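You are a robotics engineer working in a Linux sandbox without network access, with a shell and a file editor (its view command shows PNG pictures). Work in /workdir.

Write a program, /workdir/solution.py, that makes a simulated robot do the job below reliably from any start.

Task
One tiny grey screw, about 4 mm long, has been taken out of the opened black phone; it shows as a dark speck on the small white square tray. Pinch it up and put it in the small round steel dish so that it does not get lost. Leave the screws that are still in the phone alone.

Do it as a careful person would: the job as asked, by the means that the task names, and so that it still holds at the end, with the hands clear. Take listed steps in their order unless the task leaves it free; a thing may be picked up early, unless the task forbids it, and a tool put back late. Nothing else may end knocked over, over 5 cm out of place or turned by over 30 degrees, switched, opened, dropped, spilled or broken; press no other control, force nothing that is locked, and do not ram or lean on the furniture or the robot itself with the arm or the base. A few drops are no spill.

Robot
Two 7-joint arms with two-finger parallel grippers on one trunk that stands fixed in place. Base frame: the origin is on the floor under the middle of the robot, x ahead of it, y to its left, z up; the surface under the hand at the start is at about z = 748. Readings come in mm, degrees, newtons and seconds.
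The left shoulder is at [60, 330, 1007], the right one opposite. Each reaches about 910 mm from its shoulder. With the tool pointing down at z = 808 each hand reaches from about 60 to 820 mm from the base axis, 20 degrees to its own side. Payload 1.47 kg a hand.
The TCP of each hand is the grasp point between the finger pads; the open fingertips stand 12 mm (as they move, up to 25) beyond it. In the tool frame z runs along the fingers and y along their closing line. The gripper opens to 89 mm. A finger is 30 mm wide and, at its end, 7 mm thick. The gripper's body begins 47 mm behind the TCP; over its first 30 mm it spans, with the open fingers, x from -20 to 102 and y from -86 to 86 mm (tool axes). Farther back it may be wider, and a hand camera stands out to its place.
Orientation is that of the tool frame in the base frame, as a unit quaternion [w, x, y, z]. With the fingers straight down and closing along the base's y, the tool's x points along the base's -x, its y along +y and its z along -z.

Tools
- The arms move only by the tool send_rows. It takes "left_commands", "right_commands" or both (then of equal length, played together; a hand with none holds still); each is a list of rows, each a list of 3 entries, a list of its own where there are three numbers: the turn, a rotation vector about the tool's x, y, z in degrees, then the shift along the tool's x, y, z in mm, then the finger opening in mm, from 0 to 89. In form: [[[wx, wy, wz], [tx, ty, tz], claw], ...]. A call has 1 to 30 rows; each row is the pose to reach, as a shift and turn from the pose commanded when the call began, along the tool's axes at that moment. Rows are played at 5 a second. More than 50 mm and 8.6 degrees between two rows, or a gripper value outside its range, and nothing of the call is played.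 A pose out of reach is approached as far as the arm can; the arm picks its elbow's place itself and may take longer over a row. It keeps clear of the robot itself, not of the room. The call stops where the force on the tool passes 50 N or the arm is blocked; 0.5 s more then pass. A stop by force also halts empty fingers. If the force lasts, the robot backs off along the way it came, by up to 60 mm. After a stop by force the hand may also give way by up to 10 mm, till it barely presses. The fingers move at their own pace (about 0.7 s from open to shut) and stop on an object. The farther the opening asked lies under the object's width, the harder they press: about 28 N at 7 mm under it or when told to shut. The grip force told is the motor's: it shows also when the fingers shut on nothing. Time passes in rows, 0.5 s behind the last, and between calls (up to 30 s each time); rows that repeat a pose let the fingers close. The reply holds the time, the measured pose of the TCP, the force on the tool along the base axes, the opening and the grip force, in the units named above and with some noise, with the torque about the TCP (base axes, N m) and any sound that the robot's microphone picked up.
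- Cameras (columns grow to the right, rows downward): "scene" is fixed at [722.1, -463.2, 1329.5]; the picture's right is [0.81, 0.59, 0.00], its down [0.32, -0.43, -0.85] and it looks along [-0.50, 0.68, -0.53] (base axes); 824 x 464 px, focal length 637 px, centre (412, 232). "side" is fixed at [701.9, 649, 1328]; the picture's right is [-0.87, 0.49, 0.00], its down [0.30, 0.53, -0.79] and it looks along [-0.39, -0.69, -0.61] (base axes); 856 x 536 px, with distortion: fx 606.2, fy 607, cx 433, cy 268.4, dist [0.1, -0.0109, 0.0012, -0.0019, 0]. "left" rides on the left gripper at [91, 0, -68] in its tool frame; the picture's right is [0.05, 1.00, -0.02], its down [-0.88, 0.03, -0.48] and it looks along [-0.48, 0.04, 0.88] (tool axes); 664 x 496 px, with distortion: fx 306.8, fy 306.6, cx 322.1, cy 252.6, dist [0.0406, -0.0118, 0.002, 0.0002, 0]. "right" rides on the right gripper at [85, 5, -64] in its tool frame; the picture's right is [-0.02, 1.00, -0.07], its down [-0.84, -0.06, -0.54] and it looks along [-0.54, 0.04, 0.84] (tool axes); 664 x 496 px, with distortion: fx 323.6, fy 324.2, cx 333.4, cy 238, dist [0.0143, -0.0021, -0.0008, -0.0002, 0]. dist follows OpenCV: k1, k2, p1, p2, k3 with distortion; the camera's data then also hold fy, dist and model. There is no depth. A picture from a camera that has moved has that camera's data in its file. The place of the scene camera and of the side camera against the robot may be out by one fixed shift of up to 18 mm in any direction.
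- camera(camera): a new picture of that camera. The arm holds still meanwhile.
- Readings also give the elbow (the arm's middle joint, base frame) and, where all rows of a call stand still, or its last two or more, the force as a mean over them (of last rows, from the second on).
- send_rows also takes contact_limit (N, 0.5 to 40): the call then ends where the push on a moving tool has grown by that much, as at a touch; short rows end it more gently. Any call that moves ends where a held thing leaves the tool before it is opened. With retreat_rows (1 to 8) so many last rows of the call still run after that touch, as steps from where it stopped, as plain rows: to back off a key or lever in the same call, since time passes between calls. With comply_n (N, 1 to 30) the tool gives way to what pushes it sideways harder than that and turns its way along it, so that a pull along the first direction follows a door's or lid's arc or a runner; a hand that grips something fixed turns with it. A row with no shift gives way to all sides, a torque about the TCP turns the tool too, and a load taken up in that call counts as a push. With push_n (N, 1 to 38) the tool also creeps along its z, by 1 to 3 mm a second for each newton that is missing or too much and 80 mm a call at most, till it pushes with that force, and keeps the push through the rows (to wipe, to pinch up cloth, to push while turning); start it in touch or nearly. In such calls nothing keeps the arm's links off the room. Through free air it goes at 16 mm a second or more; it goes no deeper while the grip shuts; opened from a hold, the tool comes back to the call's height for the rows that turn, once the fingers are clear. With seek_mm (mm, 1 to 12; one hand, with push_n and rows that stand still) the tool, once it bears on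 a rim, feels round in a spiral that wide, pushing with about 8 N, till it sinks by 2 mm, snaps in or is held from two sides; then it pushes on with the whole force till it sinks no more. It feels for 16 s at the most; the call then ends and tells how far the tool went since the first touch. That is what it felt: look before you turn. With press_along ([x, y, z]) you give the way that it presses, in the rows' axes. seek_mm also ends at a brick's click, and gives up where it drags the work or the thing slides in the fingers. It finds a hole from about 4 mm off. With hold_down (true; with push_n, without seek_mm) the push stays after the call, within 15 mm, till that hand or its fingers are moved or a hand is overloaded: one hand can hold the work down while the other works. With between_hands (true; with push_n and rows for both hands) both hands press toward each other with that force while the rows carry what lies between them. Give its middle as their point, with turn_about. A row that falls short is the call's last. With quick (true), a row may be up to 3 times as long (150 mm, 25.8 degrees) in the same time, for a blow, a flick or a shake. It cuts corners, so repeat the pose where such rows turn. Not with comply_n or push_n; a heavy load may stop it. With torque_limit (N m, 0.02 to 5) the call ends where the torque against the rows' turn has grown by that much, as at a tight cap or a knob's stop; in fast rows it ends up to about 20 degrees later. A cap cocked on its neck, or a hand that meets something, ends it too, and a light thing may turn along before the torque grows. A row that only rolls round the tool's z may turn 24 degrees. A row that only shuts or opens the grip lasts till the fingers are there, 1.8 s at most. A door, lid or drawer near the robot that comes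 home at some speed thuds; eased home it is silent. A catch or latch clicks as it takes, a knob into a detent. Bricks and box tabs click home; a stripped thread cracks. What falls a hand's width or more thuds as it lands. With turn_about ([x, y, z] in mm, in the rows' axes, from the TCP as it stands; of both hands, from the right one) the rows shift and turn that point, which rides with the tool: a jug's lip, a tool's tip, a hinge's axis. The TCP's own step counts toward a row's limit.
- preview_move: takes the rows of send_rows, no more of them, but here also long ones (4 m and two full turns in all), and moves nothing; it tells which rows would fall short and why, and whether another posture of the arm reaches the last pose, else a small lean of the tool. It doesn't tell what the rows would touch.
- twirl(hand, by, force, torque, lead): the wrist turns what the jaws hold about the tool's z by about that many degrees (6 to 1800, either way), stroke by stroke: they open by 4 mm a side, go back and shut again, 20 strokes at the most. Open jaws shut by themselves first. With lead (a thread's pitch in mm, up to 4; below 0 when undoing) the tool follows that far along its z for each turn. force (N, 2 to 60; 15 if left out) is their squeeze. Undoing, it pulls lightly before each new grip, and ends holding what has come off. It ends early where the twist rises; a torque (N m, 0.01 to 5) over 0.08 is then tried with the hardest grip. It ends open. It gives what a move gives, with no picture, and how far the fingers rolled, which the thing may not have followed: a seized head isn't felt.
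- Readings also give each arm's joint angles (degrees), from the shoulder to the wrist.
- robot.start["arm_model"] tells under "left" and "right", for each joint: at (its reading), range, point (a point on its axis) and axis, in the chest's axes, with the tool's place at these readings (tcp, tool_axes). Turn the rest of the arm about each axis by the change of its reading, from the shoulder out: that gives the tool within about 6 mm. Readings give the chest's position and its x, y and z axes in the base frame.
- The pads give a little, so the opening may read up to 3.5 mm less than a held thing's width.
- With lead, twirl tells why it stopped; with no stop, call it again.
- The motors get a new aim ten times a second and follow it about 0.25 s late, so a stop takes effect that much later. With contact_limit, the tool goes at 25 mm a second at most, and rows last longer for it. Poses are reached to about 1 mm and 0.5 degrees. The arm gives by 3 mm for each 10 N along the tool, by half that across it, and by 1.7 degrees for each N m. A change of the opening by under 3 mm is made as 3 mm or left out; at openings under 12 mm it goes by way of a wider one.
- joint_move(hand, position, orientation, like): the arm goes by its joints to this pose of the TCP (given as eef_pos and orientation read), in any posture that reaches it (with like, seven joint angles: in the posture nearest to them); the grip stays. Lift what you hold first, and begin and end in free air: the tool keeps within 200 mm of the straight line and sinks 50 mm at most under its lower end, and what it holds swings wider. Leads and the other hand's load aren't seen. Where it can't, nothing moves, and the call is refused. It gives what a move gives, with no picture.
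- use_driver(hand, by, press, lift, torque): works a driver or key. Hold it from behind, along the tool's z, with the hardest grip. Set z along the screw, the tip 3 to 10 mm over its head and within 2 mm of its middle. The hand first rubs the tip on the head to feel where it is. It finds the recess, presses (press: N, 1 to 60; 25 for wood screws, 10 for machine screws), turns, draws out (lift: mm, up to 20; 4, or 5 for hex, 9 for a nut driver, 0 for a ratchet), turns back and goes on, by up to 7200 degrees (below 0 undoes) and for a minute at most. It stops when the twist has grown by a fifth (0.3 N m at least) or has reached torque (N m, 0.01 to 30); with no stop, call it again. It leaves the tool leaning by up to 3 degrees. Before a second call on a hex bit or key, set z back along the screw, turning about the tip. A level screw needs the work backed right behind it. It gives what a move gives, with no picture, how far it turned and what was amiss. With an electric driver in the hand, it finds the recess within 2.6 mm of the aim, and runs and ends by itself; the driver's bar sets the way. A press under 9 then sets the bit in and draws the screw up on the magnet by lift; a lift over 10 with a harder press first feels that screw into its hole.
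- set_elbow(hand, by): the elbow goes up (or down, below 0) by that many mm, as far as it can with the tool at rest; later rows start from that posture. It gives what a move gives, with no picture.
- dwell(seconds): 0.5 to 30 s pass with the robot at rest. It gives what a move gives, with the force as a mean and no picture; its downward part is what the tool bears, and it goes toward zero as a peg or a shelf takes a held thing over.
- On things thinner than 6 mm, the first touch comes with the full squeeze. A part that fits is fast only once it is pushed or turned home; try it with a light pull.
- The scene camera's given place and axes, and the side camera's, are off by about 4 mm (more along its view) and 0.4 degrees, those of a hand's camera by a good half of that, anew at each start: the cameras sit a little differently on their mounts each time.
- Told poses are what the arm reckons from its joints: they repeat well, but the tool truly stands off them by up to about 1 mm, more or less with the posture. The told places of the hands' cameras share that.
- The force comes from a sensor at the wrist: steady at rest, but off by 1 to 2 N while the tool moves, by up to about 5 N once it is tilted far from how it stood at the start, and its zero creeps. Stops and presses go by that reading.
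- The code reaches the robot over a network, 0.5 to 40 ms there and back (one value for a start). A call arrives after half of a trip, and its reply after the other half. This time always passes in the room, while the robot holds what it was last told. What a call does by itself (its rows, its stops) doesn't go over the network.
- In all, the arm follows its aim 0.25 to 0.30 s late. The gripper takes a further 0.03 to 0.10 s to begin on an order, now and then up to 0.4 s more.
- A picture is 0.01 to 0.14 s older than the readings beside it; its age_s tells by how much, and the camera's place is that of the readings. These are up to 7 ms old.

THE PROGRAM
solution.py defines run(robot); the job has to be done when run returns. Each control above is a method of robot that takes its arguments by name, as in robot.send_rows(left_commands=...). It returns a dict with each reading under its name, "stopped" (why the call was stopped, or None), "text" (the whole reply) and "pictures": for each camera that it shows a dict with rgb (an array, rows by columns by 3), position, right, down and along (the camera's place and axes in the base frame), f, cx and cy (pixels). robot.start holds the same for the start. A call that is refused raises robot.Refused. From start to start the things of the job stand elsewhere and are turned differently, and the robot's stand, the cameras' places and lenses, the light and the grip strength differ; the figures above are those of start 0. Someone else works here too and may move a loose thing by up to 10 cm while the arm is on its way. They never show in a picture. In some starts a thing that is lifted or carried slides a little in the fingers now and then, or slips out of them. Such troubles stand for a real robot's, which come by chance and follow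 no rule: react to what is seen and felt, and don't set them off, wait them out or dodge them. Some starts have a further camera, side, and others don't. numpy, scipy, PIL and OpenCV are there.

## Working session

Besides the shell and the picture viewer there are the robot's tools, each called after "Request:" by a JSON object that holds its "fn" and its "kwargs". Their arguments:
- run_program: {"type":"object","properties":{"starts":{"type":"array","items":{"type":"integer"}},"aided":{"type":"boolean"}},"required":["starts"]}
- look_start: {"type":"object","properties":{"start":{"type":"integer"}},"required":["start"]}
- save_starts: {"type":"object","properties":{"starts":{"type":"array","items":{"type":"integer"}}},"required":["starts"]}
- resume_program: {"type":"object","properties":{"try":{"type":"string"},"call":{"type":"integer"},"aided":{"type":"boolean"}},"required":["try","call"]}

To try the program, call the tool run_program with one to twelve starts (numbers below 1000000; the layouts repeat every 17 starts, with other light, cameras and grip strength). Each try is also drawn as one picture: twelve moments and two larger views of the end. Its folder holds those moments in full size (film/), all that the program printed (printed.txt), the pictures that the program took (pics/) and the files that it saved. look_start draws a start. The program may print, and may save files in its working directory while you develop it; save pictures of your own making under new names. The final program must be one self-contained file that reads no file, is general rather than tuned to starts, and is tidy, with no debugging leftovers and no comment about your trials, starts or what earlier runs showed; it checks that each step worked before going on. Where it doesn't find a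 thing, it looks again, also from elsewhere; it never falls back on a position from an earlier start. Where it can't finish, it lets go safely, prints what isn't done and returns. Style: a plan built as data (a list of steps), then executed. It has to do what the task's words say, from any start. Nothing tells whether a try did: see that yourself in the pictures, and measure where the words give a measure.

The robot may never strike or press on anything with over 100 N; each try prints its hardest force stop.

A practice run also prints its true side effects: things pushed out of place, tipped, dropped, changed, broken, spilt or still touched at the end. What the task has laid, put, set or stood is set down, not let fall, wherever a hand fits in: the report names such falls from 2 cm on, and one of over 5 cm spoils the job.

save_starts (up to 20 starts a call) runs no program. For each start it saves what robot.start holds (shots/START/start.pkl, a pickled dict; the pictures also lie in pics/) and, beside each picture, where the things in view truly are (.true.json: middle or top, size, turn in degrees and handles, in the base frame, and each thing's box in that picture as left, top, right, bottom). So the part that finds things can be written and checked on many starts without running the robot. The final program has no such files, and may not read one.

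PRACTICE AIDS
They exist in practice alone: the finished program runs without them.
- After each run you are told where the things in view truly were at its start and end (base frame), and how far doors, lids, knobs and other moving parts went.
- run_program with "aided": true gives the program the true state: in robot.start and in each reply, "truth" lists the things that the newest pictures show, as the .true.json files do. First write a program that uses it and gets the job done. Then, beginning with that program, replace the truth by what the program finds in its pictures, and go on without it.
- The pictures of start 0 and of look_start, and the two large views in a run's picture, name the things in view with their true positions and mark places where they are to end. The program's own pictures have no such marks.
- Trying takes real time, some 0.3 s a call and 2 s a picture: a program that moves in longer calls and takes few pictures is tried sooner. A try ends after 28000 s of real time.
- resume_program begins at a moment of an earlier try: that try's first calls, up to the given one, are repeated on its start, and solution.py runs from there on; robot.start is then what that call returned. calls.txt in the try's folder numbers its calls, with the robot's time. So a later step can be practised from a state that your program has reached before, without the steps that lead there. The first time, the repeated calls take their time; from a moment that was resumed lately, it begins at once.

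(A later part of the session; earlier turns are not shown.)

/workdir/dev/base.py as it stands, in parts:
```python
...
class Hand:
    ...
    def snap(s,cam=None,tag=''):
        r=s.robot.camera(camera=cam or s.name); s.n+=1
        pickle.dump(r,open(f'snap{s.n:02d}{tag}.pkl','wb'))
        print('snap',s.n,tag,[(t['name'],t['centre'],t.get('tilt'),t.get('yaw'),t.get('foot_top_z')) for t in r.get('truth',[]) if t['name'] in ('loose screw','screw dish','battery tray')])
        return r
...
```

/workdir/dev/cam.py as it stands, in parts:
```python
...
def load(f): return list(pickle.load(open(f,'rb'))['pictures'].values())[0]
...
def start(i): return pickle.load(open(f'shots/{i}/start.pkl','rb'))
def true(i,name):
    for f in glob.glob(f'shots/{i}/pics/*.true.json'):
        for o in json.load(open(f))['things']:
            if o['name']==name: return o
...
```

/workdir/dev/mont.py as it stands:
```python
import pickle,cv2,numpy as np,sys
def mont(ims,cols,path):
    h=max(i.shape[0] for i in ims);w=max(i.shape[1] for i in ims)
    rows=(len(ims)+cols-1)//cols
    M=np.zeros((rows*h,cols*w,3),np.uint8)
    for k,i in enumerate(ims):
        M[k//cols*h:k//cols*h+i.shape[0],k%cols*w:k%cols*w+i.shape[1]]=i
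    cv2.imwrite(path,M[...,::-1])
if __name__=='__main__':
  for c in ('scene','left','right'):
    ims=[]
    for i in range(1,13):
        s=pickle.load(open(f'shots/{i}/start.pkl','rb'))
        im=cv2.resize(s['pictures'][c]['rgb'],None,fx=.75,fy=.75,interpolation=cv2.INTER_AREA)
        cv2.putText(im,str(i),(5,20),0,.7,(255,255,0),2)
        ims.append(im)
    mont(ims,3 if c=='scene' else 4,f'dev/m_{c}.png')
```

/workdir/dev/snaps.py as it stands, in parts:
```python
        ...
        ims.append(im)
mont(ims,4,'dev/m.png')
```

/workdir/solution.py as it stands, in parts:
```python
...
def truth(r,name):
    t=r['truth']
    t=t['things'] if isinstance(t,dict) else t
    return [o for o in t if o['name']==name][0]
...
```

```bash
cd /workdir; cat > dev/v.py <<'E'
import cv2
import numpy as np
from scipy.spatial.transform import Rotation

TRAY_SIDES = (78.0, 89.0)
DISH_RIM_RADIUS, DISH_FLOOR_RADIUS, DISH_DEPTH = 26.3, 20.0, 12.5

class Picture:
    """A camera picture with the geometry that ties it to the base frame."""

    def __init__(self, data):
        self.rgb = np.ascontiguousarray(data["rgb"])
        self.grey = self.rgb.astype(np.float32).mean(axis=2)
        self.eye = np.array(data["position"], float)
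        self.axes = np.array([data["right"], data["down"], data["along"]], float)
        self.matrix = np.array([[data["f"], 0, data["cx"]],
                                [0, data.get("fy", data["f"]), data["cy"]],
                                [0, 0, 1]], float)
        self.dist = np.array(data.get("dist", np.zeros(5)), float)

    def pixels(self, points):
        """Where points show; those far outside the view get a place off the picture."""
        local = (np.asarray(points, float) - self.eye) @ self.axes.T
        depth = np.maximum(local[..., 2], 1e-3)
        x, y = local[..., 0] / depth, local[..., 1] / depth
        k1, k2, p1, p2, k3 = self.dist
        r2 = x * x + y * y
        gain = 1 + r2 * (k1 + r2 * (k2 + r2 * k3))
        bent = np.stack([x * gain + 2 * p1 * x * y + p2 * (r2 + 2 * x * x),
                         y * gain + 2 * p2 * x * y + p1 * (r2 + 2 * y * y)], axis=-1)
        place = bent * self.matrix.diagonal()[:2] + self.matrix[:2, 2]
        return np.where(r2[..., None] < 3.0, place, -100.0)

    def rays(self, pixels):
        pixels = np.asarray(pixels, float).reshape(-1, 1, 2)
        flat = cv2.undistortPoints(pixels, self.matrix, self.dist)[:, 0]
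        rays = np.c_[flat, np.ones(len(flat))] @ self.axes
        return rays / np.linalg.norm(rays, axis=1, keepdims=True)

    def on_level(self, pixels, z):
        """The points at height z that these pixels show."""
        rays = self.rays(pixels)
        return self.eye + rays * ((z - self.eye[2]) / np.minimum(rays[:, 2:], -1e-3))

    def sample(self, image, points):
        """The image's values at a grid of points, and which of them are in view."""
        place = self.pixels(points).astype(np.float32)
        rows, columns = self.grey.shape
        seen = ((place >= 1) & (place <= (columns - 2, rows - 2))).all(axis=-1)
        return cv2.remap(image, place, None, cv2.INTER_CUBIC, borderMode=cv2.BORDER_REPLICATE), seen


def level_grid(middle, half, pitch):
    """A level square of points round the middle; rows run along x, columns along y."""
    steps = np.arange(-half, half + pitch / 2, pitch)
    x, y = np.meshgrid(steps, steps, indexing="ij")
    return np.stack([x, y, np.zeros_like(x)], axis=-1) + middle


def blur(image, sigma):
    return cv2.GaussianBlur(image, (0, 0), sigma)


def disc(radius):
    size = 2 * int(round(radius)) + 1
    return cv2.getStructuringElement(cv2.MORPH_ELLIPSE, (size, size))


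def find_tray(picture, z):
    """The corners of the bright, plain, tray-sized rectangle at height z, or None."""
    light = blur(picture.rgb.min(axis=2), 0.8)
    best, least = None, 1.0
    for level in range(50, 230, 15):
        outlines, _ = cv2.findContours((light > level).astype(np.uint8), cv2.RETR_LIST, cv2.CHAIN_APPROX_NONE)
        for outline in outlines:
            if not 60 < len(outline) < 1500 or cv2.contourArea(outline, True) > -200:
                continue
            flat = picture.on_level(outline, z)[:, :2].astype(np.float32)
            box = cv2.minAreaRect(flat)
            sides = np.sort(box[1])
            fill = cv2.contourArea(flat) / max(sides.prod(), 1.0)
            misfit = np.abs(np.log(sides / TRAY_SIDES + 1e-6)).max() / 0.25 + (1 - fill) / 0.2
            if misfit < least:
                best, least = np.c_[cv2.boxPoints(box), np.full(4, z)], misfit
    return best, least


def circle_votes(picture, grid, pitch, radius, brighter_inside):
    """For each grid point, the share of a circle round it along which an edge runs."""
    grey, seen = picture.sample(picture.grey, grid)
    smooth = blur(np.log(np.maximum(grey, 0) + 12), max(0.8, 0.9 / pitch))
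    gx, gy = np.gradient(smooth, pitch)
    slope = np.hypot(gx, gy) + 1e-6
    weight = seen * slope ** 2 / (slope ** 2 + 0.015 ** 2)
    gx, gy = gx / slope, gy / slope
    angles = np.linspace(0, 2 * np.pi, 40, endpoint=False)
    votes = np.zeros_like(smooth)
    for c, s in zip(np.cos(angles).tolist(), np.sin(angles).tolist()):
        inward = -(gx * c + gy * s)
        match = inward if brighter_inside else np.abs(inward)
        edge = weight * np.clip((match - 0.88) / 0.09, 0, 1)
        shift = np.float32([[1, 0, -s * radius / pitch], [0, 1, -c * radius / pitch]])
        votes += cv2.warpAffine(edge, shift, edge.shape[::-1])
    return votes / len(angles)


def dish_likeness(picture, grid, pitch):
    """How well the dish's rim and floor fit the picture, with its floor at each grid point."""
    rim = circle_votes(picture, grid + (0, 0, DISH_DEPTH), pitch, DISH_RIM_RADIUS, False)
    floor = circle_votes(picture, grid, pitch, DISH_FLOOR_RADIUS, True)
    return np.sqrt(blur(rim, 1.0 / pitch) * blur(floor, 1.0 / pitch))
E
cat > /tmp/t.py <<'E'
import sys,time;sys.path.insert(0,'dev')
from cam import start,true
from v import *
for i in range(0,60):
    s=start(i);T=np.array(true(i,'battery tray')['centre']);D=np.array(true(i,'screw dish')['centre'])
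    o=f'{i:2d} ';t0=time.time()
    grid=level_grid([600,50,T[2]+1],400,2.0)
    tot=0
    for n,p in s['pictures'].items():
        P=Picture(p);b,m=find_tray(P,750)
        o+=f'| {n[:2]} '+('   -   ' if b is None else f'{np.linalg.norm(b.mean(0)[:2]-T[:2]):3.0f} {m:.1f}')
        L=dish_likeness(P,grid,2.0); near=np.linalg.norm(grid[...,:2]-D[:2],axis=-1)<35
        o+=f' d{100*L[near].max():3.0f}/{100*L[~near].max():2.0f} '
    if i<30: print(o,round(time.time()-t0,1))
    else: break
E
python /tmp/t.py
```

```text
 0 | sc  13 0.2 d 51/29 | ri    -    d 63/38 | le    -    d 93/31 | si  18 0.3 d 85/34  0.4
 1 | sc   9 0.2 d 77/35 | ri   4 0.2 d 71/36 | le  10 0.3 d 84/32 | si   8 0.2 d 89/32  0.4
 2 | sc  10 0.2 d 61/25 | ri   6 0.2 d 86/46 | le   5 0.3 d 88/31 | si   6 0.1 d 87/42  0.3
 3 | sc   7 0.3 d 89/33 | ri   6 0.2 d 44/34 | le   4 0.2 d 61/32 | si   5 0.3 d 87/38  0.4
 4 | sc  18 0.3 d 55/29 | ri   7 0.2 d 76/40 | le   5 0.2 d 87/34 | si  19 0.1 d 81/34  0.4
 5 | sc  14 0.2 d 87/30 | ri   2 0.2 d 38/39 | le   9 0.2 d 82/33 | si  19 0.4 d 81/50  0.3
 6 | sc  16 0.2 d 72/35 | ri   4 0.1 d 13/31 | le    -    d 91/33 | si   9 0.2 d 93/37  0.4
 7 | sc  10 0.2 d 90/37 | ri   3 0.2 d 67/35 | le   1 0.2 d 55/34 | si  13 0.2 d 64/32  0.3
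 8 | sc  20 0.3 d 86/37 | ri   7 0.2 d 88/42 | le   7 0.2 d 72/37 | si  12 0.1 d 84/32  0.4
 9 | sc   5 0.2 d 76/33 | ri   1 0.2 d 67/40 | le   1 0.1 d 78/33 | si  13 0.3 d 50/41  0.4
10 | sc  20 0.2 d 60/29 | ri   1 0.2 d 87/45 | le   3 0.2 d 79/32 | si  10 0.2 d 64/30  0.4
11 | sc  20 0.2 d 73/32 | ri   2 0.1 d 86/43 | le  13 0.9 d 91/31 | si  12 0.2 d 71/30  0.4
12 | sc   9 0.2 d 60/24 | ri   4 0.2 d 89/44 | le   3 0.2 d 92/39 | si  19 0.2 d 64/33  0.4
13 | sc  14 0.3 d 86/34 | ri   4 0.2 d 72/39 | le    -    d 92/31 | si    -    d 73/54  0.4
14 | sc  19 0.2 d 90/30 | ri   1 0.2 d 70/38 | le   6 0.2 d 85/33 | si  22 0.2 d 44/33  0.4
15 | sc  24 0.3 d 51/32 | ri   4 0.2 d 54/45 | le   7 0.2 d 22/31 | si  15 0.2 d 82/26  0.3
16 | sc  14 0.3 d 63/34 | ri   3 0.2 d 58/40 | le   3 0.1 d 79/34 | si  10 0.2 d 77/38  0.4
17 | sc  13 0.3 d 92/46 | ri    -    d 62/35 | le    -    d 92/37 | si  10 0.2 d 70/27  0.4
18 | sc  22 0.2 d 55/30 | ri    -    d 88/35 | le    -    d 88/32 | si   6 0.1 d 72/35  0.3
19 | sc  12 0.2 d 73/29 | ri   5 0.2 d 86/41 | le    -    d 13/34 | si  16 0.2 d 64/37  0.4
20 | sc  20 0.2 d 82/31 | ri   1 0.2 d 17/32 | le   6 0.2 d 61/31 | si  13 0.2 d 75/30  0.4
21 | sc  12 0.2 d 89/36 | ri   3 0.1 d 64/33 | le    -    d 89/34 | si  16 0.3 d 52/34  0.3
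22 | sc   8 0.2 d 64/26 | ri   5 0.2 d 63/39 | le    -    d 86/32 | si  11 0.3 d 84/35  0.4
23 | sc   7 0.3 d 85/47 | ri   3 0.2 d 56/35 | le   6 0.2 d 83/32 | si   7 0.2 d 68/35  0.4
24 | sc  19 0.2 d 91/46 | ri   8 0.2 d 64/30 | le   5 0.2 d 32/31 | si   7 0.2 d 88/29  0.3
25 | sc  14 0.2 d 70/29 | ri   9 0.2 d 86/42 | le   5 0.3 d 76/31 | si  12 0.3 d 56/35  0.4Traceback (most recent call last):
  File "/tmp/t.py", line 5, in <module>
    s=start(i);T=np.array(true(i,'battery tray')['centre']);D=np.array(true(i,'screw dish')['centre'])
                          ~~~~~~~~~~~~~~~~~~~~~~^^^^^^^^^^
TypeError: 'NoneType' object is not subscriptable
```

```bash
cd /workdir; python - <<'E'
import pickle
r=pickle.load(open('runs/004_start2/snap01.pkl','rb'));print(r.keys())
E
cat > /tmp/t.py <<'E'
import sys,time,glob,pickle;sys.path.insert(0,'dev')
from v import *
from mont import mont
ims=[]
for f in sorted(glob.glob('runs/00[2345]*/snap*.pkl')):
    r=pickle.load(open(f,'rb'));n,p=list(r['pictures'].items())[0]
    s=[t for t in r['truth'] if t['name']=='loose screw']
    if not s or n in('scene','side'): continue
    P=Picture(p);c=np.array(s[0]['centre'])
    d=c-P.eye
    if not(30<d[0]<60): continue
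    im,_=P.sample(P.rgb,level_grid(c,8,.07))
    im=np.clip(im*(170/np.median(im)),0,255).astype(np.uint8)
    cv2.putText(im,f"{f[5:16]} t{s[0]['tilt']}",(2,14),0,.5,(0,0,255),1)
    ims.append(im)
mont(ims,7,'dev/m.png')
E
python /tmp/t.py
```

```text
dict_keys(['stopped', 'text', 'taken', 'truth', 'pictures'])
```

View /workdir/dev/m.png

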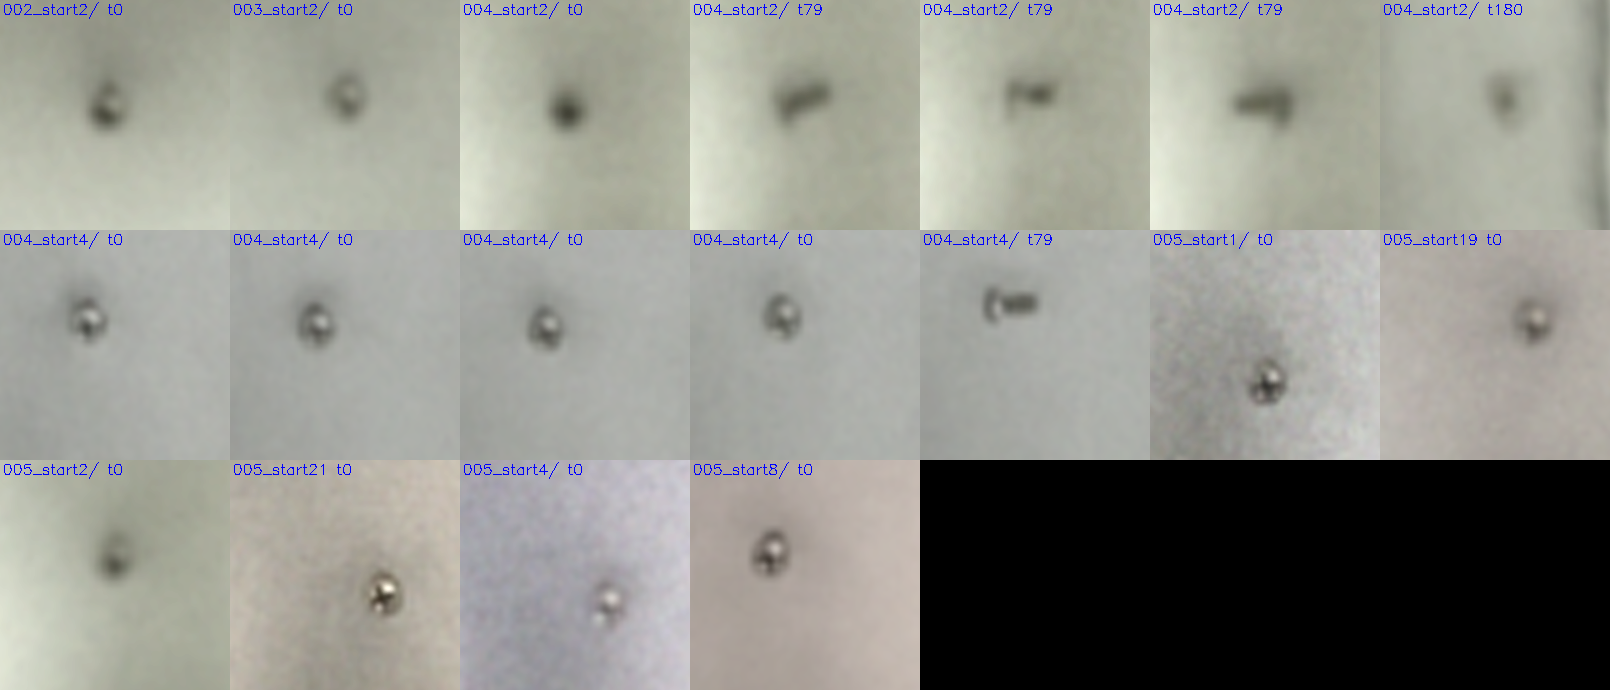

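```bash
cd /workdir; python - <<'E'
v=open('dev/v.py').read()
body=v[v.index('class Picture'):].replace('return best, least','return best')
head='''"""Pinch the loose screw off the white tray and set it down in the steel dish.

Lengths are in mm, angles in degrees, forces in N, places in the base frame.
"""
import cv2
import numpy as np
from scipy.spatial.transform import Rotation

BENCH_LEVEL_ROUGHLY = 748.0
TRAY_SIDES = (78.0, 89.0)
DISH_RIM_RADIUS, DISH_FLOOR_RADIUS, DISH_DEPTH = 26.3, 20.0, 12.5
SCREW_MIDDLE = 2.0              # its height over what it rests on
SCREW_WIDTHS = (0.8, 5.0)       # the openings that mean it is in the fingers

TIP = np.array([0.0, 0.0, 25.0])    # the nearly shut fingertips, in the tool frame
FINGER_HALF_WIDTH, FINGER_THICKNESS = 15.0, 7.0
PINCH_OPENING, RELEASE_OPENING = 14.0, 8.0
PINCH_OFFSET = 4.0              # from the middle of the pads toward the camera
TOUCH_FORCE = 2.0
CARRY_HEIGHT, CLEAR_HEIGHT = 32.0, 160.0
UPRIGHT_REACH, REACH_PER_DEGREE, MOST_LEAN = 680.0, 4.2, 25.0
SIGN = {"left": 1.0, "right": -1.0}
UP = np.array([0.0, 0.0, 1.0])
MOST_SETBACKS = 14


class Setback(Exception):
    """A step did not work; the plan goes on from the named step, or ends without one."""

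    def __init__(self, why, resume=None):
        super().__init__(why)
        self.resume = resume


# ---------------------------------------------------------------- seeing

'''
tail='''

def find_dish(picture, middle, half):
    """The middle of the dish's floor near a place, and how well it fits."""
    grid = level_grid(middle, half + DISH_RIM_RADIUS, 1.0)
    likeness = dish_likeness(picture, grid, 1.0)
    return grid[peak(likeness)], likeness.max()


def find_dish_widely(pictures, middle, half):
    """The place where several cameras, each a little out, agree on the dish, or None."""
    grid = level_grid(middle, half, 2.0)
    maps = [np.maximum(dish_likeness(picture, grid, 2.0) - 0.3, 0) for picture in pictures]
    agreed = sum(cv2.dilate(likeness, disc(12)) for likeness in maps)
    return grid[peak(blur(agreed, 3))] if agreed.max() > 0.38 else None


def peak(values):
    return np.unravel_index(np.argmax(values), values.shape)


def crossing(eyes, points):
    """The point nearest to all the lines of sight from eyes through points."""
    total, target = np.zeros((3, 3)), np.zeros(3)
    for eye, point in zip(eyes, points):
        ray = (point - eye) / np.linalg.norm(point - eye)
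        across = np.eye(3) - np.outer(ray, ray)
        total += across
        target += across @ eye
    return np.linalg.solve(total, target)


def find_specks(picture, middle, half):
    """Lone screw-sized marks near a place, as (strength, place, elongation, direction)."""
    pitch = 0.25
    grid = level_grid(middle, half + 6, pitch)
    grey, seen = picture.sample(picture.grey, grid)
    ground = blur(cv2.medianBlur(np.clip(grey, 0, 255).astype(np.uint8), 33).astype(np.float32), 3) + 0.5
    mark = np.abs(np.log((np.maximum(blur(grey, 1.0), 0) + 10) / (ground + 10)))
    ring = cv2.circle(np.zeros((41, 41), np.uint8), (20, 20), 18, 1, 2)
    middle_mark = blur(mark, 3.0)
    strength = (middle_mark - cv2.dilate(middle_mark, ring)) * cv2.erode(seen.astype(np.uint8), disc(20))
    strength *= (np.abs(grid - middle).max(axis=-1) <= half)
    specks = []
    for row, column in np.argwhere((strength == cv2.dilate(strength, disc(16))) & (strength > 0.02)):
        patch = np.s_[row - 14:row + 15, column - 14:column + 15]
        weight = blur(mark[patch], 1.2) * disc(14)
        weight = np.clip(weight / weight.max() - 0.3, 0, 0.25).ravel()
        points = grid[patch].reshape(-1, 3)
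        spread, axes = np.linalg.eigh(np.cov(points[:, :2].T, aweights=weight))
        specks.append((float(strength[row, column]), np.average(points, axis=0, weights=weight),
                       float(np.sqrt(spread[1] / spread[0])), bearing(axes[:, 1])))
    return sorted(specks, key=lambda speck: -speck[0])


def edge_place(profile, places, near, sign):
    """Where the profile rises (sign 1) or falls (-1) most steeply near a place, and by how much."""
    slope = sign * np.gradient(profile) * (np.abs(places - near) < 6.0)
    weight = np.maximum(slope - 0.5 * slope.max(), 0) * (np.abs(places - places[slope.argmax()]) < 1.0)
    return (weight @ places) / max(weight.sum(), 1e-9), slope.max()


def camera_error(picture, tcp, turn, opening):
    """How far, in the tool frame, the fingertips show from where they are; None if unclear."""
    across, along = np.arange(-25, 25, 0.1), np.arange(8, 40, 0.1)
    z, y = np.meshgrid(along, across, indexing="ij")
    face = np.stack([np.full_like(y, FINGER_HALF_WIDTH), y, z], axis=-1)
    grey, _ = picture.sample(picture.grey, tcp + face @ turn.as_matrix().T)
    outer = opening / 2 + FINGER_THICKNESS
    end, _ = edge_place(grey.mean(axis=1), along, TIP[2], 1)
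    profile = grey[(along > end - 7) & (along < end - 2)].mean(axis=0)
    low, low_slope = edge_place(profile, across, -outer, -1)
    high, high_slope = edge_place(profile, across, outer, 1)
    log("cal", end, low, high, high - low - 2 * outer, low_slope, high_slope)
    if min(low_slope, high_slope) < 1.0 or abs(high - low - 2 * outer) > 3.0:
        return None
    return np.array([0.0, (low + high) / 2, end - TIP[2]])


# ---------------------------------------------------------------- moving

def bearing(vector):
    return float(np.degrees(np.arctan2(vector[1], vector[0])))


def ahead(heading):
    return np.array([np.cos(np.radians(heading)), np.sin(np.radians(heading)), 0.0])


def pointing_down(heading, lean=0.0):
    """Fingers down and leaning out along the heading, with the camera behind them."""
    return Rotation.from_euler("yz", [180 - lean, heading], degrees=True)


def level_distance(a, b):
    return float(np.hypot(*(a - b)[:2]))


class Hand:
    """One arm, steered by the place of its fingertips."""

    def __init__(self, robot, side):
        self.robot, self.side, self.reply = robot, side, robot.start
        self.aim, self.aim_turn = self.tcp, self.turn
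        self.opening = min(self.width, 89.0)
        self.camera_error = np.zeros(3)
        self.shoulder = np.add(robot.start["chest position"], robot.start["arm_model"][side]["point"][0])

    @property
    def tcp(self):
        return np.array(self.reply[self.side + "_eef_pos"], float)

    @property
    def turn(self):
        return Rotation.from_quat(np.roll(self.reply[self.side + "_orientation"], -1))

    @property
    def tips(self):
        return self.tcp + self.turn.apply(TIP)

    @property
    def width(self):
        return self.reply[self.side + "_gripper_width"]

    @property
    def holds_screw(self):
        return self.opening == 0 and SCREW_WIDTHS[0] < self.width < SCREW_WIDTHS[1]

    def easy_heading(self, place):
        """A heading that keeps the wrist off its stop over this place."""
        return bearing(place - self.shoulder) + 20 * SIGN[self.side]

    def lean(self, place):
        """How far the fingers must lean out to reach this place."""
        return np.clip((level_distance(place, self.shoulder) - UPRIGHT_REACH) / REACH_PER_DEGREE, 0, MOST_LEAN)

    def look(self):
        picture = Picture(self.robot.camera(camera=self.side)["pictures"][self.side])
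        picture.eye -= self.turn.apply(self.camera_error)
        return picture

    def send(self, rows, **options):
        self.reply = self.robot.send_rows(**{self.side + "_commands": rows}, **options)
        return self.reply["stopped"]

    def grip(self, opening):
        self.opening = opening
        stopped = self.send([[[0, 0, 0], [0, 0, 0], opening]] * 4)
        if stopped:
            self.aim, self.aim_turn = self.tcp, self.turn
        return stopped

    def move(self, tips, turn=None, step=30.0, **options):
        """Bring the fingertips straight to a place; returns why the arm stopped short, or None."""
        turn = self.aim_turn if turn is None else turn
        goal = tips - turn.apply(TIP)
        shift = self.aim_turn.inv().apply(goal - self.aim)
        twist = (self.aim_turn.inv() * turn).as_rotvec(degrees=True)
        count = int(np.clip(np.ceil(max(np.linalg.norm(shift) / step, np.linalg.norm(twist) / 7)), 1, 28))
        shares = list(np.arange(1, count + 1) / count) + [1.0, 1.0]
        stopped = self.send([[(twist * s).tolist(), (shift * s).tolist(), self.opening] for s in shares], **options)
        if not stopped and np.linalg.norm(self.tcp - goal) > 4.0:
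            stopped = "the place is out of reach"
        self.aim, self.aim_turn = (self.tcp, self.turn) if stopped else (goal, turn)
        return stopped

    def rise(self, by, step=6.0):
        return self.move(self.aim + self.aim_turn.apply(TIP) + by * UP, step=step)

    def touch_down(self, by):
        """Creep down till the fingertips touch; returns whether they did."""
        below = self.aim + self.aim_turn.apply(TIP) - by * UP
        return "force" in (self.move(below, step=0.6, contact_limit=TOUCH_FORCE) or "")


# ---------------------------------------------------------------- the job

class Job:
    """The steps of the job and what they have found out."""

    def __init__(self, robot):
        self.robot = robot
        self.hands = [Hand(robot, side) for side in SIGN]
        self.hand = None
        self.tray = self.dish = self.screw = self.heading = None

    def survey(self):
        pictures = [Picture(data) for data in self.robot.start["pictures"].values()]
        sightings = [(p.eye, find_tray(p, BENCH_LEVEL_ROUGHLY)) for p in pictures]
        sightings = [(eye, corners.mean(axis=0)) for eye, corners in sightings if corners is not None]
        self.tray = crossing(*zip(*sightings))
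        self.tray[2] = np.clip(self.tray[2], 745, 755)
        self.dish = find_dish_widely(pictures, np.array([550, 0, self.tray[2]]), 450)
        log("survey", self.tray, self.dish)

    def choose_hand(self):
        self.hand, idle = sorted(self.hands, key=lambda hand: max(level_distance(hand.shoulder, place)
                                                                  for place in (self.tray, self.dish)))
        idle.move(idle.shoulder + (280, 130 * SIGN[idle.side], 50), pointing_down(40 * SIGN[idle.side]))

    def measure_tray(self):
        hand = self.hand
        hand.opening = PINCH_OPENING
        self.heading = hand.easy_heading(self.tray)
        turn = pointing_down(self.heading)
        eyes, middles = [], []
        for forward, height in ((60, 130), (80, 50), (-5, 25)):
            hand.move(self.tray + forward * ahead(self.heading) + height * UP, turn)
            picture = hand.look()
            corners = find_tray(picture, self.tray[2])
            eyes.append(picture.eye)
            middles.append(corners.mean(axis=0))
            self.tray = middles[-1]
        error = camera_error(picture, hand.tcp, hand.turn, hand.width)
        hand.camera_error += error
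        self.tray = crossing(eyes, middles) - hand.turn.apply(error)
        log("tray", self.tray, error)
        self.screw = self.tray + SCREW_MIDDLE * UP

    def find_screw(self):
        hand = self.hand
        half = 26
        for _ in range(4):
            hand.move(self.screw + 45 * ahead(self.heading) + 18 * UP, pointing_down(self.heading))
            specks = find_specks(hand.look(), self.screw, half)
            log("specks", *[x for s in specks[:3] for x in s])
            if not specks:
                raise Setback("no screw")
            moved = level_distance(specks[0][1], self.screw)
            self.screw = specks[0][1]
            self.speck = specks[0]
            if moved < 3:
                return

    def pinch(self):
        hand = self.hand
        over = self.screw + PINCH_OFFSET * ahead(self.heading) + 7 * UP
        hand.move(over, step=15)
        if not hand.touch_down(16):
            raise Setback("no touch", "find the screw")
        log("touch", hand.tips, over)
        specks = find_specks(hand.look(), self.screw, 4)
        log("between", *[x for s in specks[:3] for x in (s[0], hand.turn.inv().apply(s[1] - hand.tips))])
        hand.grip(0)
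        if hand.holds_screw:
            hand.rise(CARRY_HEIGHT)
        if not hand.holds_screw:
            hand.grip(PINCH_OPENING)
            hand.rise(15)
            raise Setback("the pinch missed", "find the screw")

    def carry(self):
        hand = self.hand
        for _ in range(6):
            heading = hand.easy_heading(self.dish)
            turn = pointing_down(heading, hand.lean(self.dish))
            self.dish[2] = self.tray[2] + 1
            hand.move(self.dish + CARRY_HEIGHT * UP, turn, step=20)
            if not hand.holds_screw:
                hand.look()
                raise Setback("slipped")
            place, fit = find_dish(hand.look(), self.dish, 110)
            log("dish", place, fit)
            if fit < 0.55:
                pictures = [Picture(self.robot.camera(camera=n)["pictures"][n]) for n in self.robot.start["pictures"]]
                place = find_dish_widely(pictures, self.dish, 200)
                log("wide", place)
                if place is not None:
                    self.dish = place
                continue
            moved = level_distance(place, self.dish)
            self.dish = place
            if moved < 3:
                return
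        raise Setback("no dish")

    def lower(self):
        hand = self.hand
        hand.move(self.dish + 8 * UP, step=4, contact_limit=4)
        touched = hand.touch_down(16)
        place, fit = find_dish(hand.look(), self.dish, 10)
        log("lowered", touched, hand.tips, place, fit)
        if not hand.holds_screw:
            raise Setback("slipped")
        if fit < 0.4:
            hand.rise(CARRY_HEIGHT)
            raise Setback("dish gone", "carry it over the dish")

    def let_go(self):
        hand = self.hand
        hand.rise(1.5)
        hand.grip(RELEASE_OPENING)
        hand.rise(CARRY_HEIGHT)

    def check(self):
        hand = self.hand
        log("in dish", *[x for s in find_specks(hand.look(), self.dish, 20)[:2] for x in s])
        place = self.dish + 40 * ahead(hand.easy_heading(self.dish))
        hand.move(place + CARRY_HEIGHT * UP, pointing_down(hand.easy_heading(self.dish), hand.lean(place)))
        log("in dish", *[x for s in find_specks(hand.look(), self.dish, 20)[:2] for x in s])

    def withdraw(self):
        self.hand.rise(80, step=30)


PLAN = [
    ("survey the bench", Job.survey),
    ("choose a hand", Job.choose_hand),
    ("measure the tray", Job.measure_tray),
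    ("find the screw", Job.find_screw),
    ("pinch it up", Job.pinch),
    ("carry it over the dish", Job.carry),
    ("lower it into the dish", Job.lower),
    ("let go", Job.let_go),
    ("see that it is in the dish", Job.check),
    ("withdraw", Job.withdraw),
]


def run(robot):
    job = Job(robot)
    names = [name for name, _ in PLAN]
    index = setbacks = 0
    while index < len(PLAN):
        name, step = PLAN[index]
        try:
            step(job)
            index += 1
        except Setback as setback:
            print(f"{name}: {setback}")
            setbacks += 1
            if setback.resume is None or setbacks > MOST_SETBACKS:
                print("Not done:", ", ".join(names[index:]))
                return
            index = names.index(setback.resume)
    print("Done: the screw is in the dish.")
'''
open('dev/main.py','w').write(head+body+tail)
E
cat > dev/wrap.py <<'E'


import pickle as _pk
_LOG = open("log.txt", "w")
def _f(a):
    if isinstance(a, np.ndarray): return str(np.round(a, 1).tolist())
    if isinstance(a, (float, np.floating)): return f"{a:.2f}"
    return str(a)
def log(*a):
    _LOG.write(" ".join(map(_f, a)) + "\n"); _LOG.flush()
class _Spy:
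    def __init__(s, r): s.r = r; s.start = r.start; s.Refused = r.Refused; s.n = 0; s.last = r.start; s.truth = {}; s.meta = []; s.note(r.start)
    def note(s, r):
        out = []
        for t in r.get("truth", []):
            if t["name"] in ("loose screw", "screw dish", "battery tray"):
                s.truth[t["name"]] = t
                out.append(f"{t['name'].split()[1]}={[int(x) for x in t['centre']]}" + (f"t{t['tilt']}" if t.get("tilt") else ""))
        return " ".join(out)
    def camera(s, camera):
        r = s.r.camera(camera=camera); s.n += 1
        log(f"  CAM {s.n} {camera}", s.note(r))
        r["state"] = {k: v for k, v in s.last.items() if k not in ("pictures", "text", "truth")}
        _pk.dump(r, open(f"snap{s.n:03d}.pkl", "wb"))
        return r
    def send_rows(s, **k):
        r = s.last = s.r.send_rows(**k); h = "left" if "left_commands" in k else "right"
        snd = [l for l in r["text"].split("\n") if "sound" in l or "heard" in l]
        log("  ROW", h[0], r["time_s"], r[h + "_eef_pos"], "F", r[h + "_contact_force"][2], "w", r[h + "_gripper_width"], "j7", r[h + "_joint angles"][6], (r["stopped"] or "")[10:90], *snd)
        return r
    def __getattr__(s, n): return getattr(s.r, n)
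_run = run
def run(robot):
    import builtins
    globals()["print"] = lambda *a: (log("PRINT", *a), builtins.print(*a))
    _run(_Spy(robot))
E
cat dev/main.py dev/wrap.py > solution.py; python -c "
import ast;ast.parse(open('solution.py').read())
import sys;sys.path.insert(0,'dev')
from main import *
print(pointing_down(0).as_matrix().round(2),pointing_down(0,20).as_matrix().round(2))"
```

```text
[[-1.  0.  0.]
 [ 0.  1.  0.]
 [-0.  0. -1.]] [[-0.94  0.    0.34]
 [ 0.    1.    0.  ]
 [-0.34  0.   -0.94]]
```

Request:
{"fn": "run_program", "kwargs": {"starts": [0,2,3,6,7], "aided": true}}

```text
start 0: the program crashed; ended at 12 s after 7 calls; force stops 0; side effects: none; picture: runs/008_start0/film.png
truly, at the start (base frame, mm): screw dish middle [573.0, 278.0, 755.0], turned 82.0 degrees; battery tray middle [322.0, -83.0, 749.0], turned 89.0 degrees; wrist strap middle [627.0, -187.0, 757.0], its own corners [[699.0, -201.0, 756.0], [700.0, -181.0, 756.0], [700.0, -181.0, 754.0], [699.0, -201.0, 754.0]], 54% lying open; wrist strap middle [638.0, -166.0, 755.0], its own corners [[700.0, -194.0, 751.0], [706.0, -174.0, 751.0], [706.0, -174.0, 750.0], [700.0, -194.0, 750.0]], 61% lying open; back cover middle [662.0, -69.0, 753.0], turned -142.0 degrees; bottle cap middle [607.0, 471.0, 884.0], turned 141.0 degrees; key tag middle [646.0, -195.0, 750.0], turned to -0.3 degrees (shut -85.0, open 85.0); phone middle [571.0, -368.0, 788.0], turned 141.0 degrees; key ring middle [710.0, -191.0, 751.0], turned 85.0 degrees; phone middle [580.0, -374.0, 789.0], turned 141.0 degrees; distilled water bottle middle [607.0, 471.0, 817.0], turned 141.0 degrees; phone middle [590.0, -376.0, 788.0], turned 141.0 degrees; phone middle [599.0, -381.0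, 789.0], turned 141.0 degrees; phone frame middle [608.0, -383.0, 788.0], turned 141.0 degrees; phone middle [621.0, -384.0, 785.0], turned 141.0 degrees; phone middle [632.0, -381.0, 783.0], turned 141.0 degrees
truly, at the end (base frame, mm): loose screw middle [322.0, -83.0, 750.0], turned 89.0 degrees; screw dish middle [573.0, 278.0, 755.0], turned 82.0 degrees; battery tray middle [322.0, -83.0, 749.0], turned 89.0 degrees; wrist strap middle [627.0, -187.0, 757.0], its own corners [[699.0, -201.0, 756.0], [700.0, -181.0, 756.0], [700.0, -181.0, 754.0], [699.0, -201.0, 754.0]], 54% lying open; wrist strap middle [638.0, -166.0, 755.0], its own corners [[700.0, -194.0, 751.0], [706.0, -174.0, 751.0], [706.0, -174.0, 750.0], [700.0, -194.0, 750.0]], 61% lying open; back cover middle [662.0, -69.0, 753.0], turned -142.0 degrees; key tag middle [646.0, -195.0, 750.0], turned to -0.3 degrees (shut -85.0, open 85.0); phone middle [571.0, -368.0, 788.0], turned 141.0 degrees; phone middle [580.0, -374.0, 789.0], turned 141.0 degrees; phone middle [590.0, -376.0, 788.0], turned 141.0 degrees; phone middle [599.0, -381.0, 789.0], turned 141.0 degrees; phone frame middle [608.0, -383.0, 788.0], turned 141.0 degrees; key ring middle [710.0, -191.0, 751.0], turned 85.0 degrees; phone middle [621.0, -384.0, 785.0], turned 141.0 degrees; phone middle [637.0, -389.0, 789.0], turned 141.0 degrees; phone middle [632.0, -381.0, 783.0], turned 141.0 degrees
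truly, parts that move: key tag turns from -85 (shut) to 85 (open) degrees: -0.3 at the start, -0.3 to -0.3 on the way, -0.3 at the end
Traceback (most recent call last):
  File "solution.py", line 512, in run
    _run(_Spy(robot))
    ~~~~^^^^^^^^^^^^^
  File "solution.py", line 467, in run
    step(job)
    ~~~~^^^^^
  File "solution.py", line 352, in measure_tray
    middles.append(corners.mean(axis=0))
                   ^^^^^^^^^^^^
AttributeError: 'NoneType' object has no attribute 'mean'

start 2: the program crashed; ended at 10 s after 7 calls; force stops 0; side effects: none; picture: runs/008_start2/film.png
truly, at the start (base frame, mm): screw dish middle [534.0, 31.0, 763.0], turned 71.0 degrees; battery tray middle [417.0, 117.0, 756.0], turned 88.0 degrees; bottle cap middle [574.0, 472.0, 891.0], turned 83.0 degrees; wrist strap middle [622.0, -185.0, 764.0], its own corners [[694.0, -200.0, 763.0], [695.0, -180.0, 763.0], [695.0, -180.0, 762.0], [694.0, -200.0, 762.0]], 54% lying open; wrist strap middle [634.0, -164.0, 763.0], its own corners [[696.0, -193.0, 759.0], [702.0, -173.0, 759.0], [702.0, -173.0, 757.0], [696.0, -193.0, 757.0]], 61% lying open; key tag middle [642.0, -193.0, 758.0], turned to -0.3 degrees (shut -85.0, open 85.0); back cover middle [659.0, -67.0, 760.0], turned -143.0 degrees; phone middle [545.0, -373.0, 795.0], turned 152.0 degrees; distilled water bottle middle [574.0, 472.0, 825.0], turned 83.0 degrees; phone middle [555.0, -378.0, 796.0], turned 152.0 degrees; phone middle [565.0, -377.0, 796.0], turned 152.0 degrees; phone middle [574.0, -381.0, 796.0], turned 152.0 degrees; phone frame middle [584.0, -381.0, 796.0], turned 152.0 degrees; key ring middle [706.0, -190.0, 758.0], turned 84.0 degrees; phone middle [596.0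, -380.0, 792.0], turned 152.0 degrees; phone middle [606.0, -375.0, 791.0], turned 152.0 degrees
truly, at the end (base frame, mm): loose screw middle [417.0, 117.0, 758.0], turned 88.0 degrees; screw dish middle [534.0, 31.0, 763.0], turned 71.0 degrees; battery tray middle [417.0, 117.0, 756.0], turned 88.0 degrees; swivel cap middle [678.0, 129.0, 763.0], turned to 0.0 degrees (shut 0.0, open 360.0); orange screwdriver middle [662.0, 243.0, 762.0], turned 157.0 degrees; black screwdriver middle [715.0, 67.0, 763.0], turned -60.0 degrees; long brush middle [697.0, 176.0, 762.0], turned 7.0 degrees; back cover middle [659.0, -67.0, 760.0], turned -143.0 degrees; blue star screwdriver middle [696.0, 257.0, 762.0], turned 178.0 degrees; blue cross screwdriver middle [672.0, 309.0, 762.0], turned 180.0 degrees; wrist strap middle [634.0, -164.0, 763.0], its own corners [[696.0, -193.0, 759.0], [702.0, -173.0, 759.0], [702.0, -173.0, 757.0], [696.0, -193.0, 757.0]], 61% lying open; phone middle [545.0, -373.0, 795.0], turned 152.0 degrees; phone middle [555.0, -378.0, 796.0], turned 152.0 degrees; wrist strap middle [622.0, -185.0, 764.0], its own corners [[694.0, -200.0, 763.0], [695.0, -180.0, 763.0], [695.0, -180.0, 762.0], [694.0, -200.0, 762.0]], 54% lying open; phone middle [565.0, -377.0, 796.0], turned 152.0 degrees; phone middle [574.0, -381.0, 796.0], turned 152.0 degrees
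truly, parts that move: key tag turns from -85 (shut) to 85 (open) degrees: -0.3 at the start, -0.3 to -0.3 on the way, -0.3 at the end; swivel cap turns from 0 (shut) to 360 (open) degrees: 0 at the start, 0 to 0 on the way, 0 at the end; tweezer leg turns from 0 (shut) to 4 (open) degrees: -0 at the start, -0 to -0 on the way, -0 at the end; swivel cap turns from 0 (shut) to 360 (open) degrees: 0 at the start, 0 to 0 on the way, 0 at the end; swivel cap turns from 0 (shut) to 360 (open) degrees: -0 at the start, -0 to -0 on the way, -0 at the end; swivel cap turns from 0 (shut) to 360 (open) degrees: 0 at the start, 0 to 0 on the way, 0 at the end
Traceback (most recent call last):
  File "solution.py", line 512, in run
    _run(_Spy(robot))
    ~~~~^^^^^^^^^^^^^
  File "solution.py", line 467, in run
    step(job)
    ~~~~^^^^^
  File "solution.py", line 352, in measure_tray
    middles.append(corners.mean(axis=0))
                   ^^^^^^^^^^^^
AttributeError: 'NoneType' object has no attribute 'mean'

start 3: the program crashed; ended at 10 s after 7 calls; force stops 0; side effects: none; picture: runs/008_start3/film.png
truly, at the start (base frame, mm): screw dish middle [787.0, 92.0, 765.0], turned -55.0 degrees; battery tray middle [465.0, -121.0, 758.0], turned 97.0 degrees; bottle cap middle [568.0, 477.0, 893.0], turned 64.0 degrees; phone middle [765.0, -314.0, 797.0], turned 136.0 degrees; distilled water bottle middle [568.0, 477.0, 827.0], turned 64.0 degrees; phone middle [772.0, -322.0, 798.0], turned 136.0 degrees; phone middle [782.0, -326.0, 798.0], turned 136.0 degrees; phone middle [789.0, -333.0, 798.0], turned 136.0 degrees; phone frame middle [798.0, -338.0, 799.0], turned 136.0 degrees; wrist strap middle [791.0, -181.0, 766.0], its own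 corners [[865.0, -185.0, 765.0], [863.0, -165.0, 765.0], [863.0, -165.0, 763.0], [865.0, -185.0, 763.0]], 54% lying open; blue cross screwdriver middle [752.0, 291.0, 764.0], turned -134.0 degrees; phone middle [810.0, -341.0, 794.0], turned 136.0 degrees; wrist strap middle [800.0, -158.0, 764.0], its own corners [[865.0, -178.0, 760.0], [868.0, -156.0, 760.0], [868.0, -157.0, 759.0], [865.0, -178.0, 759.0]], 61% lying open; orange screwdriver middle [769.0, 235.0, 764.0], turned -165.0 degrees
truly, at the end (base frame, mm): loose screw middle [465.0, -121.0, 759.0], turned 97.0 degrees; screw dish middle [787.0, 92.0, 765.0], turned -55.0 degrees; battery tray middle [465.0, -121.0, 758.0], turned 97.0 degrees; wrist strap middle [791.0, -181.0, 766.0], its own corners [[865.0, -185.0, 765.0], [863.0, -165.0, 765.0], [863.0, -165.0, 763.0], [865.0, -185.0, 763.0]], 54% lying open; wrist strap middle [800.0, -158.0, 764.0], its own corners [[865.0, -178.0, 760.0], [868.0, -156.0, 760.0], [868.0, -157.0, 759.0], [865.0, -178.0, 759.0]], 61% lying open; back cover middle [809.0, -59.0, 762.0], turned -134.0 degrees; key tag middle [812.0, -185.0, 759.0], turned to -0.3 degrees (shut -85.0, open 85.0); phone middle [765.0, -314.0, 797.0], turned 136.0 degrees; phone middle [772.0, -322.0, 798.0], turned 136.0 degrees; phone middle [782.0, -326.0, 798.0], turned 136.0 degrees; phone middle [789.0, -333.0, 798.0], turned 136.0 degrees; phone frame middle [798.0, -338.0, 799.0], turned 136.0 degrees; phone middle [810.0, -341.0, 794.0], turned 136.0 degrees; key ring middle [875.0, -172.0, 760.0], turned 93.0 degrees; phone middle [821.0, -342.0, 793.0], turned 136.0 degrees; phone middle [824.0, -351.0, 799.0], turned 136.0 degrees
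truly, parts that move: key tag turns from -85 (shut) to 85 (open) degrees: -0.3 at the start, -0.3 to -0.3 on the way, -0.3 at the end
Traceback (most recent call last):
  File "solution.py", line 512, in run
    _run(_Spy(robot))
    ~~~~^^^^^^^^^^^^^
  File "solution.py", line 467, in run
    step(job)
    ~~~~^^^^^
  File "solution.py", line 352, in measure_tray
    middles.append(corners.mean(axis=0))
                   ^^^^^^^^^^^^
AttributeError: 'NoneType' object has no attribute 'mean'

start 6: the program crashed; ended at 10 s after 7 calls; force stops 0; side effects: none; picture: runs/008_start6/film.png
truly, at the start (base frame, mm): screw dish middle [653.0, 105.0, 760.0], turned 83.0 degrees; phone middle [693.0, -262.0, 793.0], turned 97.0 degrees; phone middle [696.0, -272.0, 794.0], turned 97.0 degrees; battery tray middle [458.0, -254.0, 754.0], turned 92.0 degrees; phone middle [702.0, -280.0, 794.0], turned 97.0 degrees; phone middle [705.0, -289.0, 794.0], turned 97.0 degrees; phone frame middle [711.0, -297.0, 794.0], turned 97.0 degrees; phone middle [720.0, -306.0, 790.0], turned 97.0 degrees; phone middle [729.0, -321.0, 795.0], turned 97.0 degrees; phone middle [731.0, -311.0, 789.0], turned 97.0 degrees; phone screen middle [733.0, -325.0, 792.0], turned 96.0 degrees; phone middle [733.0, -333.0, 793.0], turned 97.0 degrees; wrist strap middle [671.0, -156.0, 762.0], its own corners [[744.0, -166.0, 761.0], [743.0, -146.0, 761.0], [743.0, -146.0, 759.0], [744.0, -166.0, 759.0]], 54% lying open; glitter phone middle [760.0, -385.0, 837.0], turned 118.0 degrees; phone middle [745.0, -351.0, 794.0], turned 97.0 degrees; phone middle [752.0, -336.0, 794.0], turned 97.0 degrees
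truly, at the end (base frame, mm): loose screw middle [458.0, -254.0, 755.0], turned 92.0 degrees; screw dish middle [653.0, 105.0, 760.0], turned 83.0 degrees; battery tray middle [458.0, -254.0, 754.0], turned 92.0 degrees; wrist strap middle [671.0, -156.0, 762.0], its own corners [[744.0, -166.0, 761.0], [743.0, -146.0, 761.0], [743.0, -146.0, 759.0], [744.0, -166.0, 759.0]], 54% lying open; phone middle [693.0, -262.0, 793.0], turned 97.0 degrees; phone middle [696.0, -272.0, 794.0], turned 97.0 degrees; phone middle [702.0, -280.0, 794.0], turned 97.0 degrees; phone middle [705.0, -289.0, 794.0], turned 97.0 degrees; key tag middle [691.0, -162.0, 755.0], turned to -0.3 degrees (shut -85.0, open 85.0); wrist strap middle [681.0, -134.0, 760.0], its own corners [[745.0, -159.0, 756.0], [749.0, -138.0, 756.0], [749.0, -138.0, 755.0], [745.0, -159.0, 755.0]], 61% lying open; phone frame middle [711.0, -297.0, 794.0], turned 97.0 degrees; phone middle [720.0, -306.0, 790.0], turned 97.0 degrees; phone middle [731.0, -311.0, 789.0], turned 97.0 degrees; phone middle [729.0, -321.0, 795.0], turned 97.0 degrees; phone screen middle [733.0, -325.0, 792.0], turned 96.0 degrees; phone middle [733.0, -333.0, 793.0], turned 97.0 degrees
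truly, parts that move: swivel cap turns from 0 (shut) to 360 (open) degrees: 0 at the start, 0 to 0 on the way, 0 at the end; key tag turns from -85 (shut) to 85 (open) degrees: -0.3 at the start, -0.3 to -0.3 on the way, -0.3 at the end
Traceback (most recent call last):
  File "solution.py", line 512, in run
    _run(_Spy(robot))
    ~~~~^^^^^^^^^^^^^
  File "solution.py", line 467, in run
    step(job)
    ~~~~^^^^^
  File "solution.py", line 352, in measure_tray
    middles.append(corners.mean(axis=0))
                   ^^^^^^^^^^^^
AttributeError: 'NoneType' object has no attribute 'mean'

start 7: the program crashed; ended at 12 s after 7 calls; force stops 0; side effects: none; picture: runs/008_start7/film.png
truly, at the start (base frame, mm): screw dish middle [751.0, -18.0, 758.0], turned 142.0 degrees; battery tray middle [587.0, -14.0, 752.0], turned 93.0 degrees; bottle cap middle [725.0, 370.0, 886.0], turned 70.0 degrees; distilled water bottle middle [725.0, 370.0, 820.0], turned 70.0 degrees
truly, at the end (base frame, mm): loose screw middle [587.0, -14.0, 753.0], turned 93.0 degrees; screw dish middle [751.0, -18.0, 758.0], turned 142.0 degrees; battery tray middle [587.0, -14.0, 752.0], turned 93.0 degrees; swabs drawer middle [427.0, 598.0, 873.0], slid to -0.0 (shut 0.0, open 90.0); swivel cap middle [845.0, 41.0, 758.0], turned to 0.0 degrees (shut 0.0, open 360.0); black screwdriver middle [891.0, -15.0, 758.0], turned -51.0 degrees; blue cross screwdriver middle [795.0, 183.0, 757.0], turned -175.0 degrees; back cover middle [845.0, -165.0, 755.0], turned -138.0 degrees; cameras drawer middle [427.0, 598.0, 821.0], slid to 0.0 (shut 0.0, open 90.0); long brush middle [859.0, 80.0, 757.0], turned 13.0 degrees; batteries drawer middle [543.0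, 605.0, 873.0], slid to 0.0 (shut 0.0, open 90.0); orange screwdriver middle [841.0, 148.0, 757.0], turned 178.0 degrees; new battery middle [538.0, 616.0, 868.0], turned 93.0 degrees; blue star screwdriver middle [850.0, 161.0, 757.0], turned -176.0 degrees; swivel cap middle [856.0, 188.0, 757.0], turned to -0.0 degrees (shut 0.0, open 360.0); wrist strap middle [830.0, -264.0, 758.0], its own corners [[894.0, -288.0, 754.0], [898.0, -267.0, 754.0], [898.0, -267.0, 752.0], [894.0, -288.0, 752.0]], 61% lying open
truly, parts that move: swabs drawer slides from 0 (shut) to 90 (open) mm: -0 at the start, -0 to -0 on the way, -0 at the end; cameras drawer slides from 0 (shut) to 90 (open) mm: 0 at the start, 0 to 0 on the way, 0 at the end; batteries drawer slides from 0 (shut) to 90 (open) mm: 0 at the start, 0 to 0 on the way, 0 at the end; keys drawer slides from 0 (shut) to 90 (open) mm: 0 at the start, 0 to 0 on the way, 0 at the end; boards drawer slides from 0 (shut) to 90 (open) mm: 0 at the start, 0 to 0 on the way, 0 at the end; speakers drawer slides from 0 (shut) to 90 (open) mm: 0 at the start, 0 to 0 on the way, 0 at the end; swivel cap turns from 0 (shut) to 360 (open) degrees: 0 at the start, 0 to 0 on the way, 0 at the end; swivel cap turns from 0 (shut) to 360 (open) degrees: -0 at the start, -0 to -0 on the way, -0 at the end
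Traceback (most recent call last):
  File "solution.py", line 512, in run
    _run(_Spy(robot))
    ~~~~^^^^^^^^^^^^^
  File "solution.py", line 467, in run
    step(job)
    ~~~~^^^^^
  File "solution.py", line 352, in measure_tray
    middles.append(corners.mean(axis=0))
                   ^^^^^^^^^^^^
AttributeError: 'NoneType' object has no attribute 'mean'
```

```bash
cd /workdir; cat runs/008_start0/log.txt; python - <<'E'
import sys,glob;sys.path.insert(0,'dev')
from cam import load;from mont import mont
import cv2
mont([cv2.resize(load(f)['rgb'],None,fx=.5,fy=.5,interpolation=cv2.INTER_AREA) for k in (2,3) for f in sorted(glob.glob(f'runs/008*/snap00{k}.pkl'))],5,'dev/m.png')
E
```

```text
survey [306.5, -79.2, 745.0] [566.0, 280.0, 745.0]
  ROW r 4.40 [339.8, -460.0, 1082.5] F -0.10 w 88.80 j7 -152.40 
  ROW l 8.40 [352.9, -117.2, 899.9] F 0.10 w 14.10 j7 -164.40 
  CAM 1 left dish=[573, 278, 755] tray=[322, -83, 749]
  ROW l 10.00 [385.3, -131.3, 820.1] F 0.10 w 14.10 j7 -168.80 
  CAM 2 left screw=[322, -83, 750] dish=[573, 278, 755] tray=[322, -83, 749]
  ROW l 11.70 [318.1, -77.1, 794.8] F 0.00 w 14.10 j7 -164.80 
  CAM 3 left screw=[322, -83, 750] dish=[573, 278, 755] tray=[322, -83, 749]
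```

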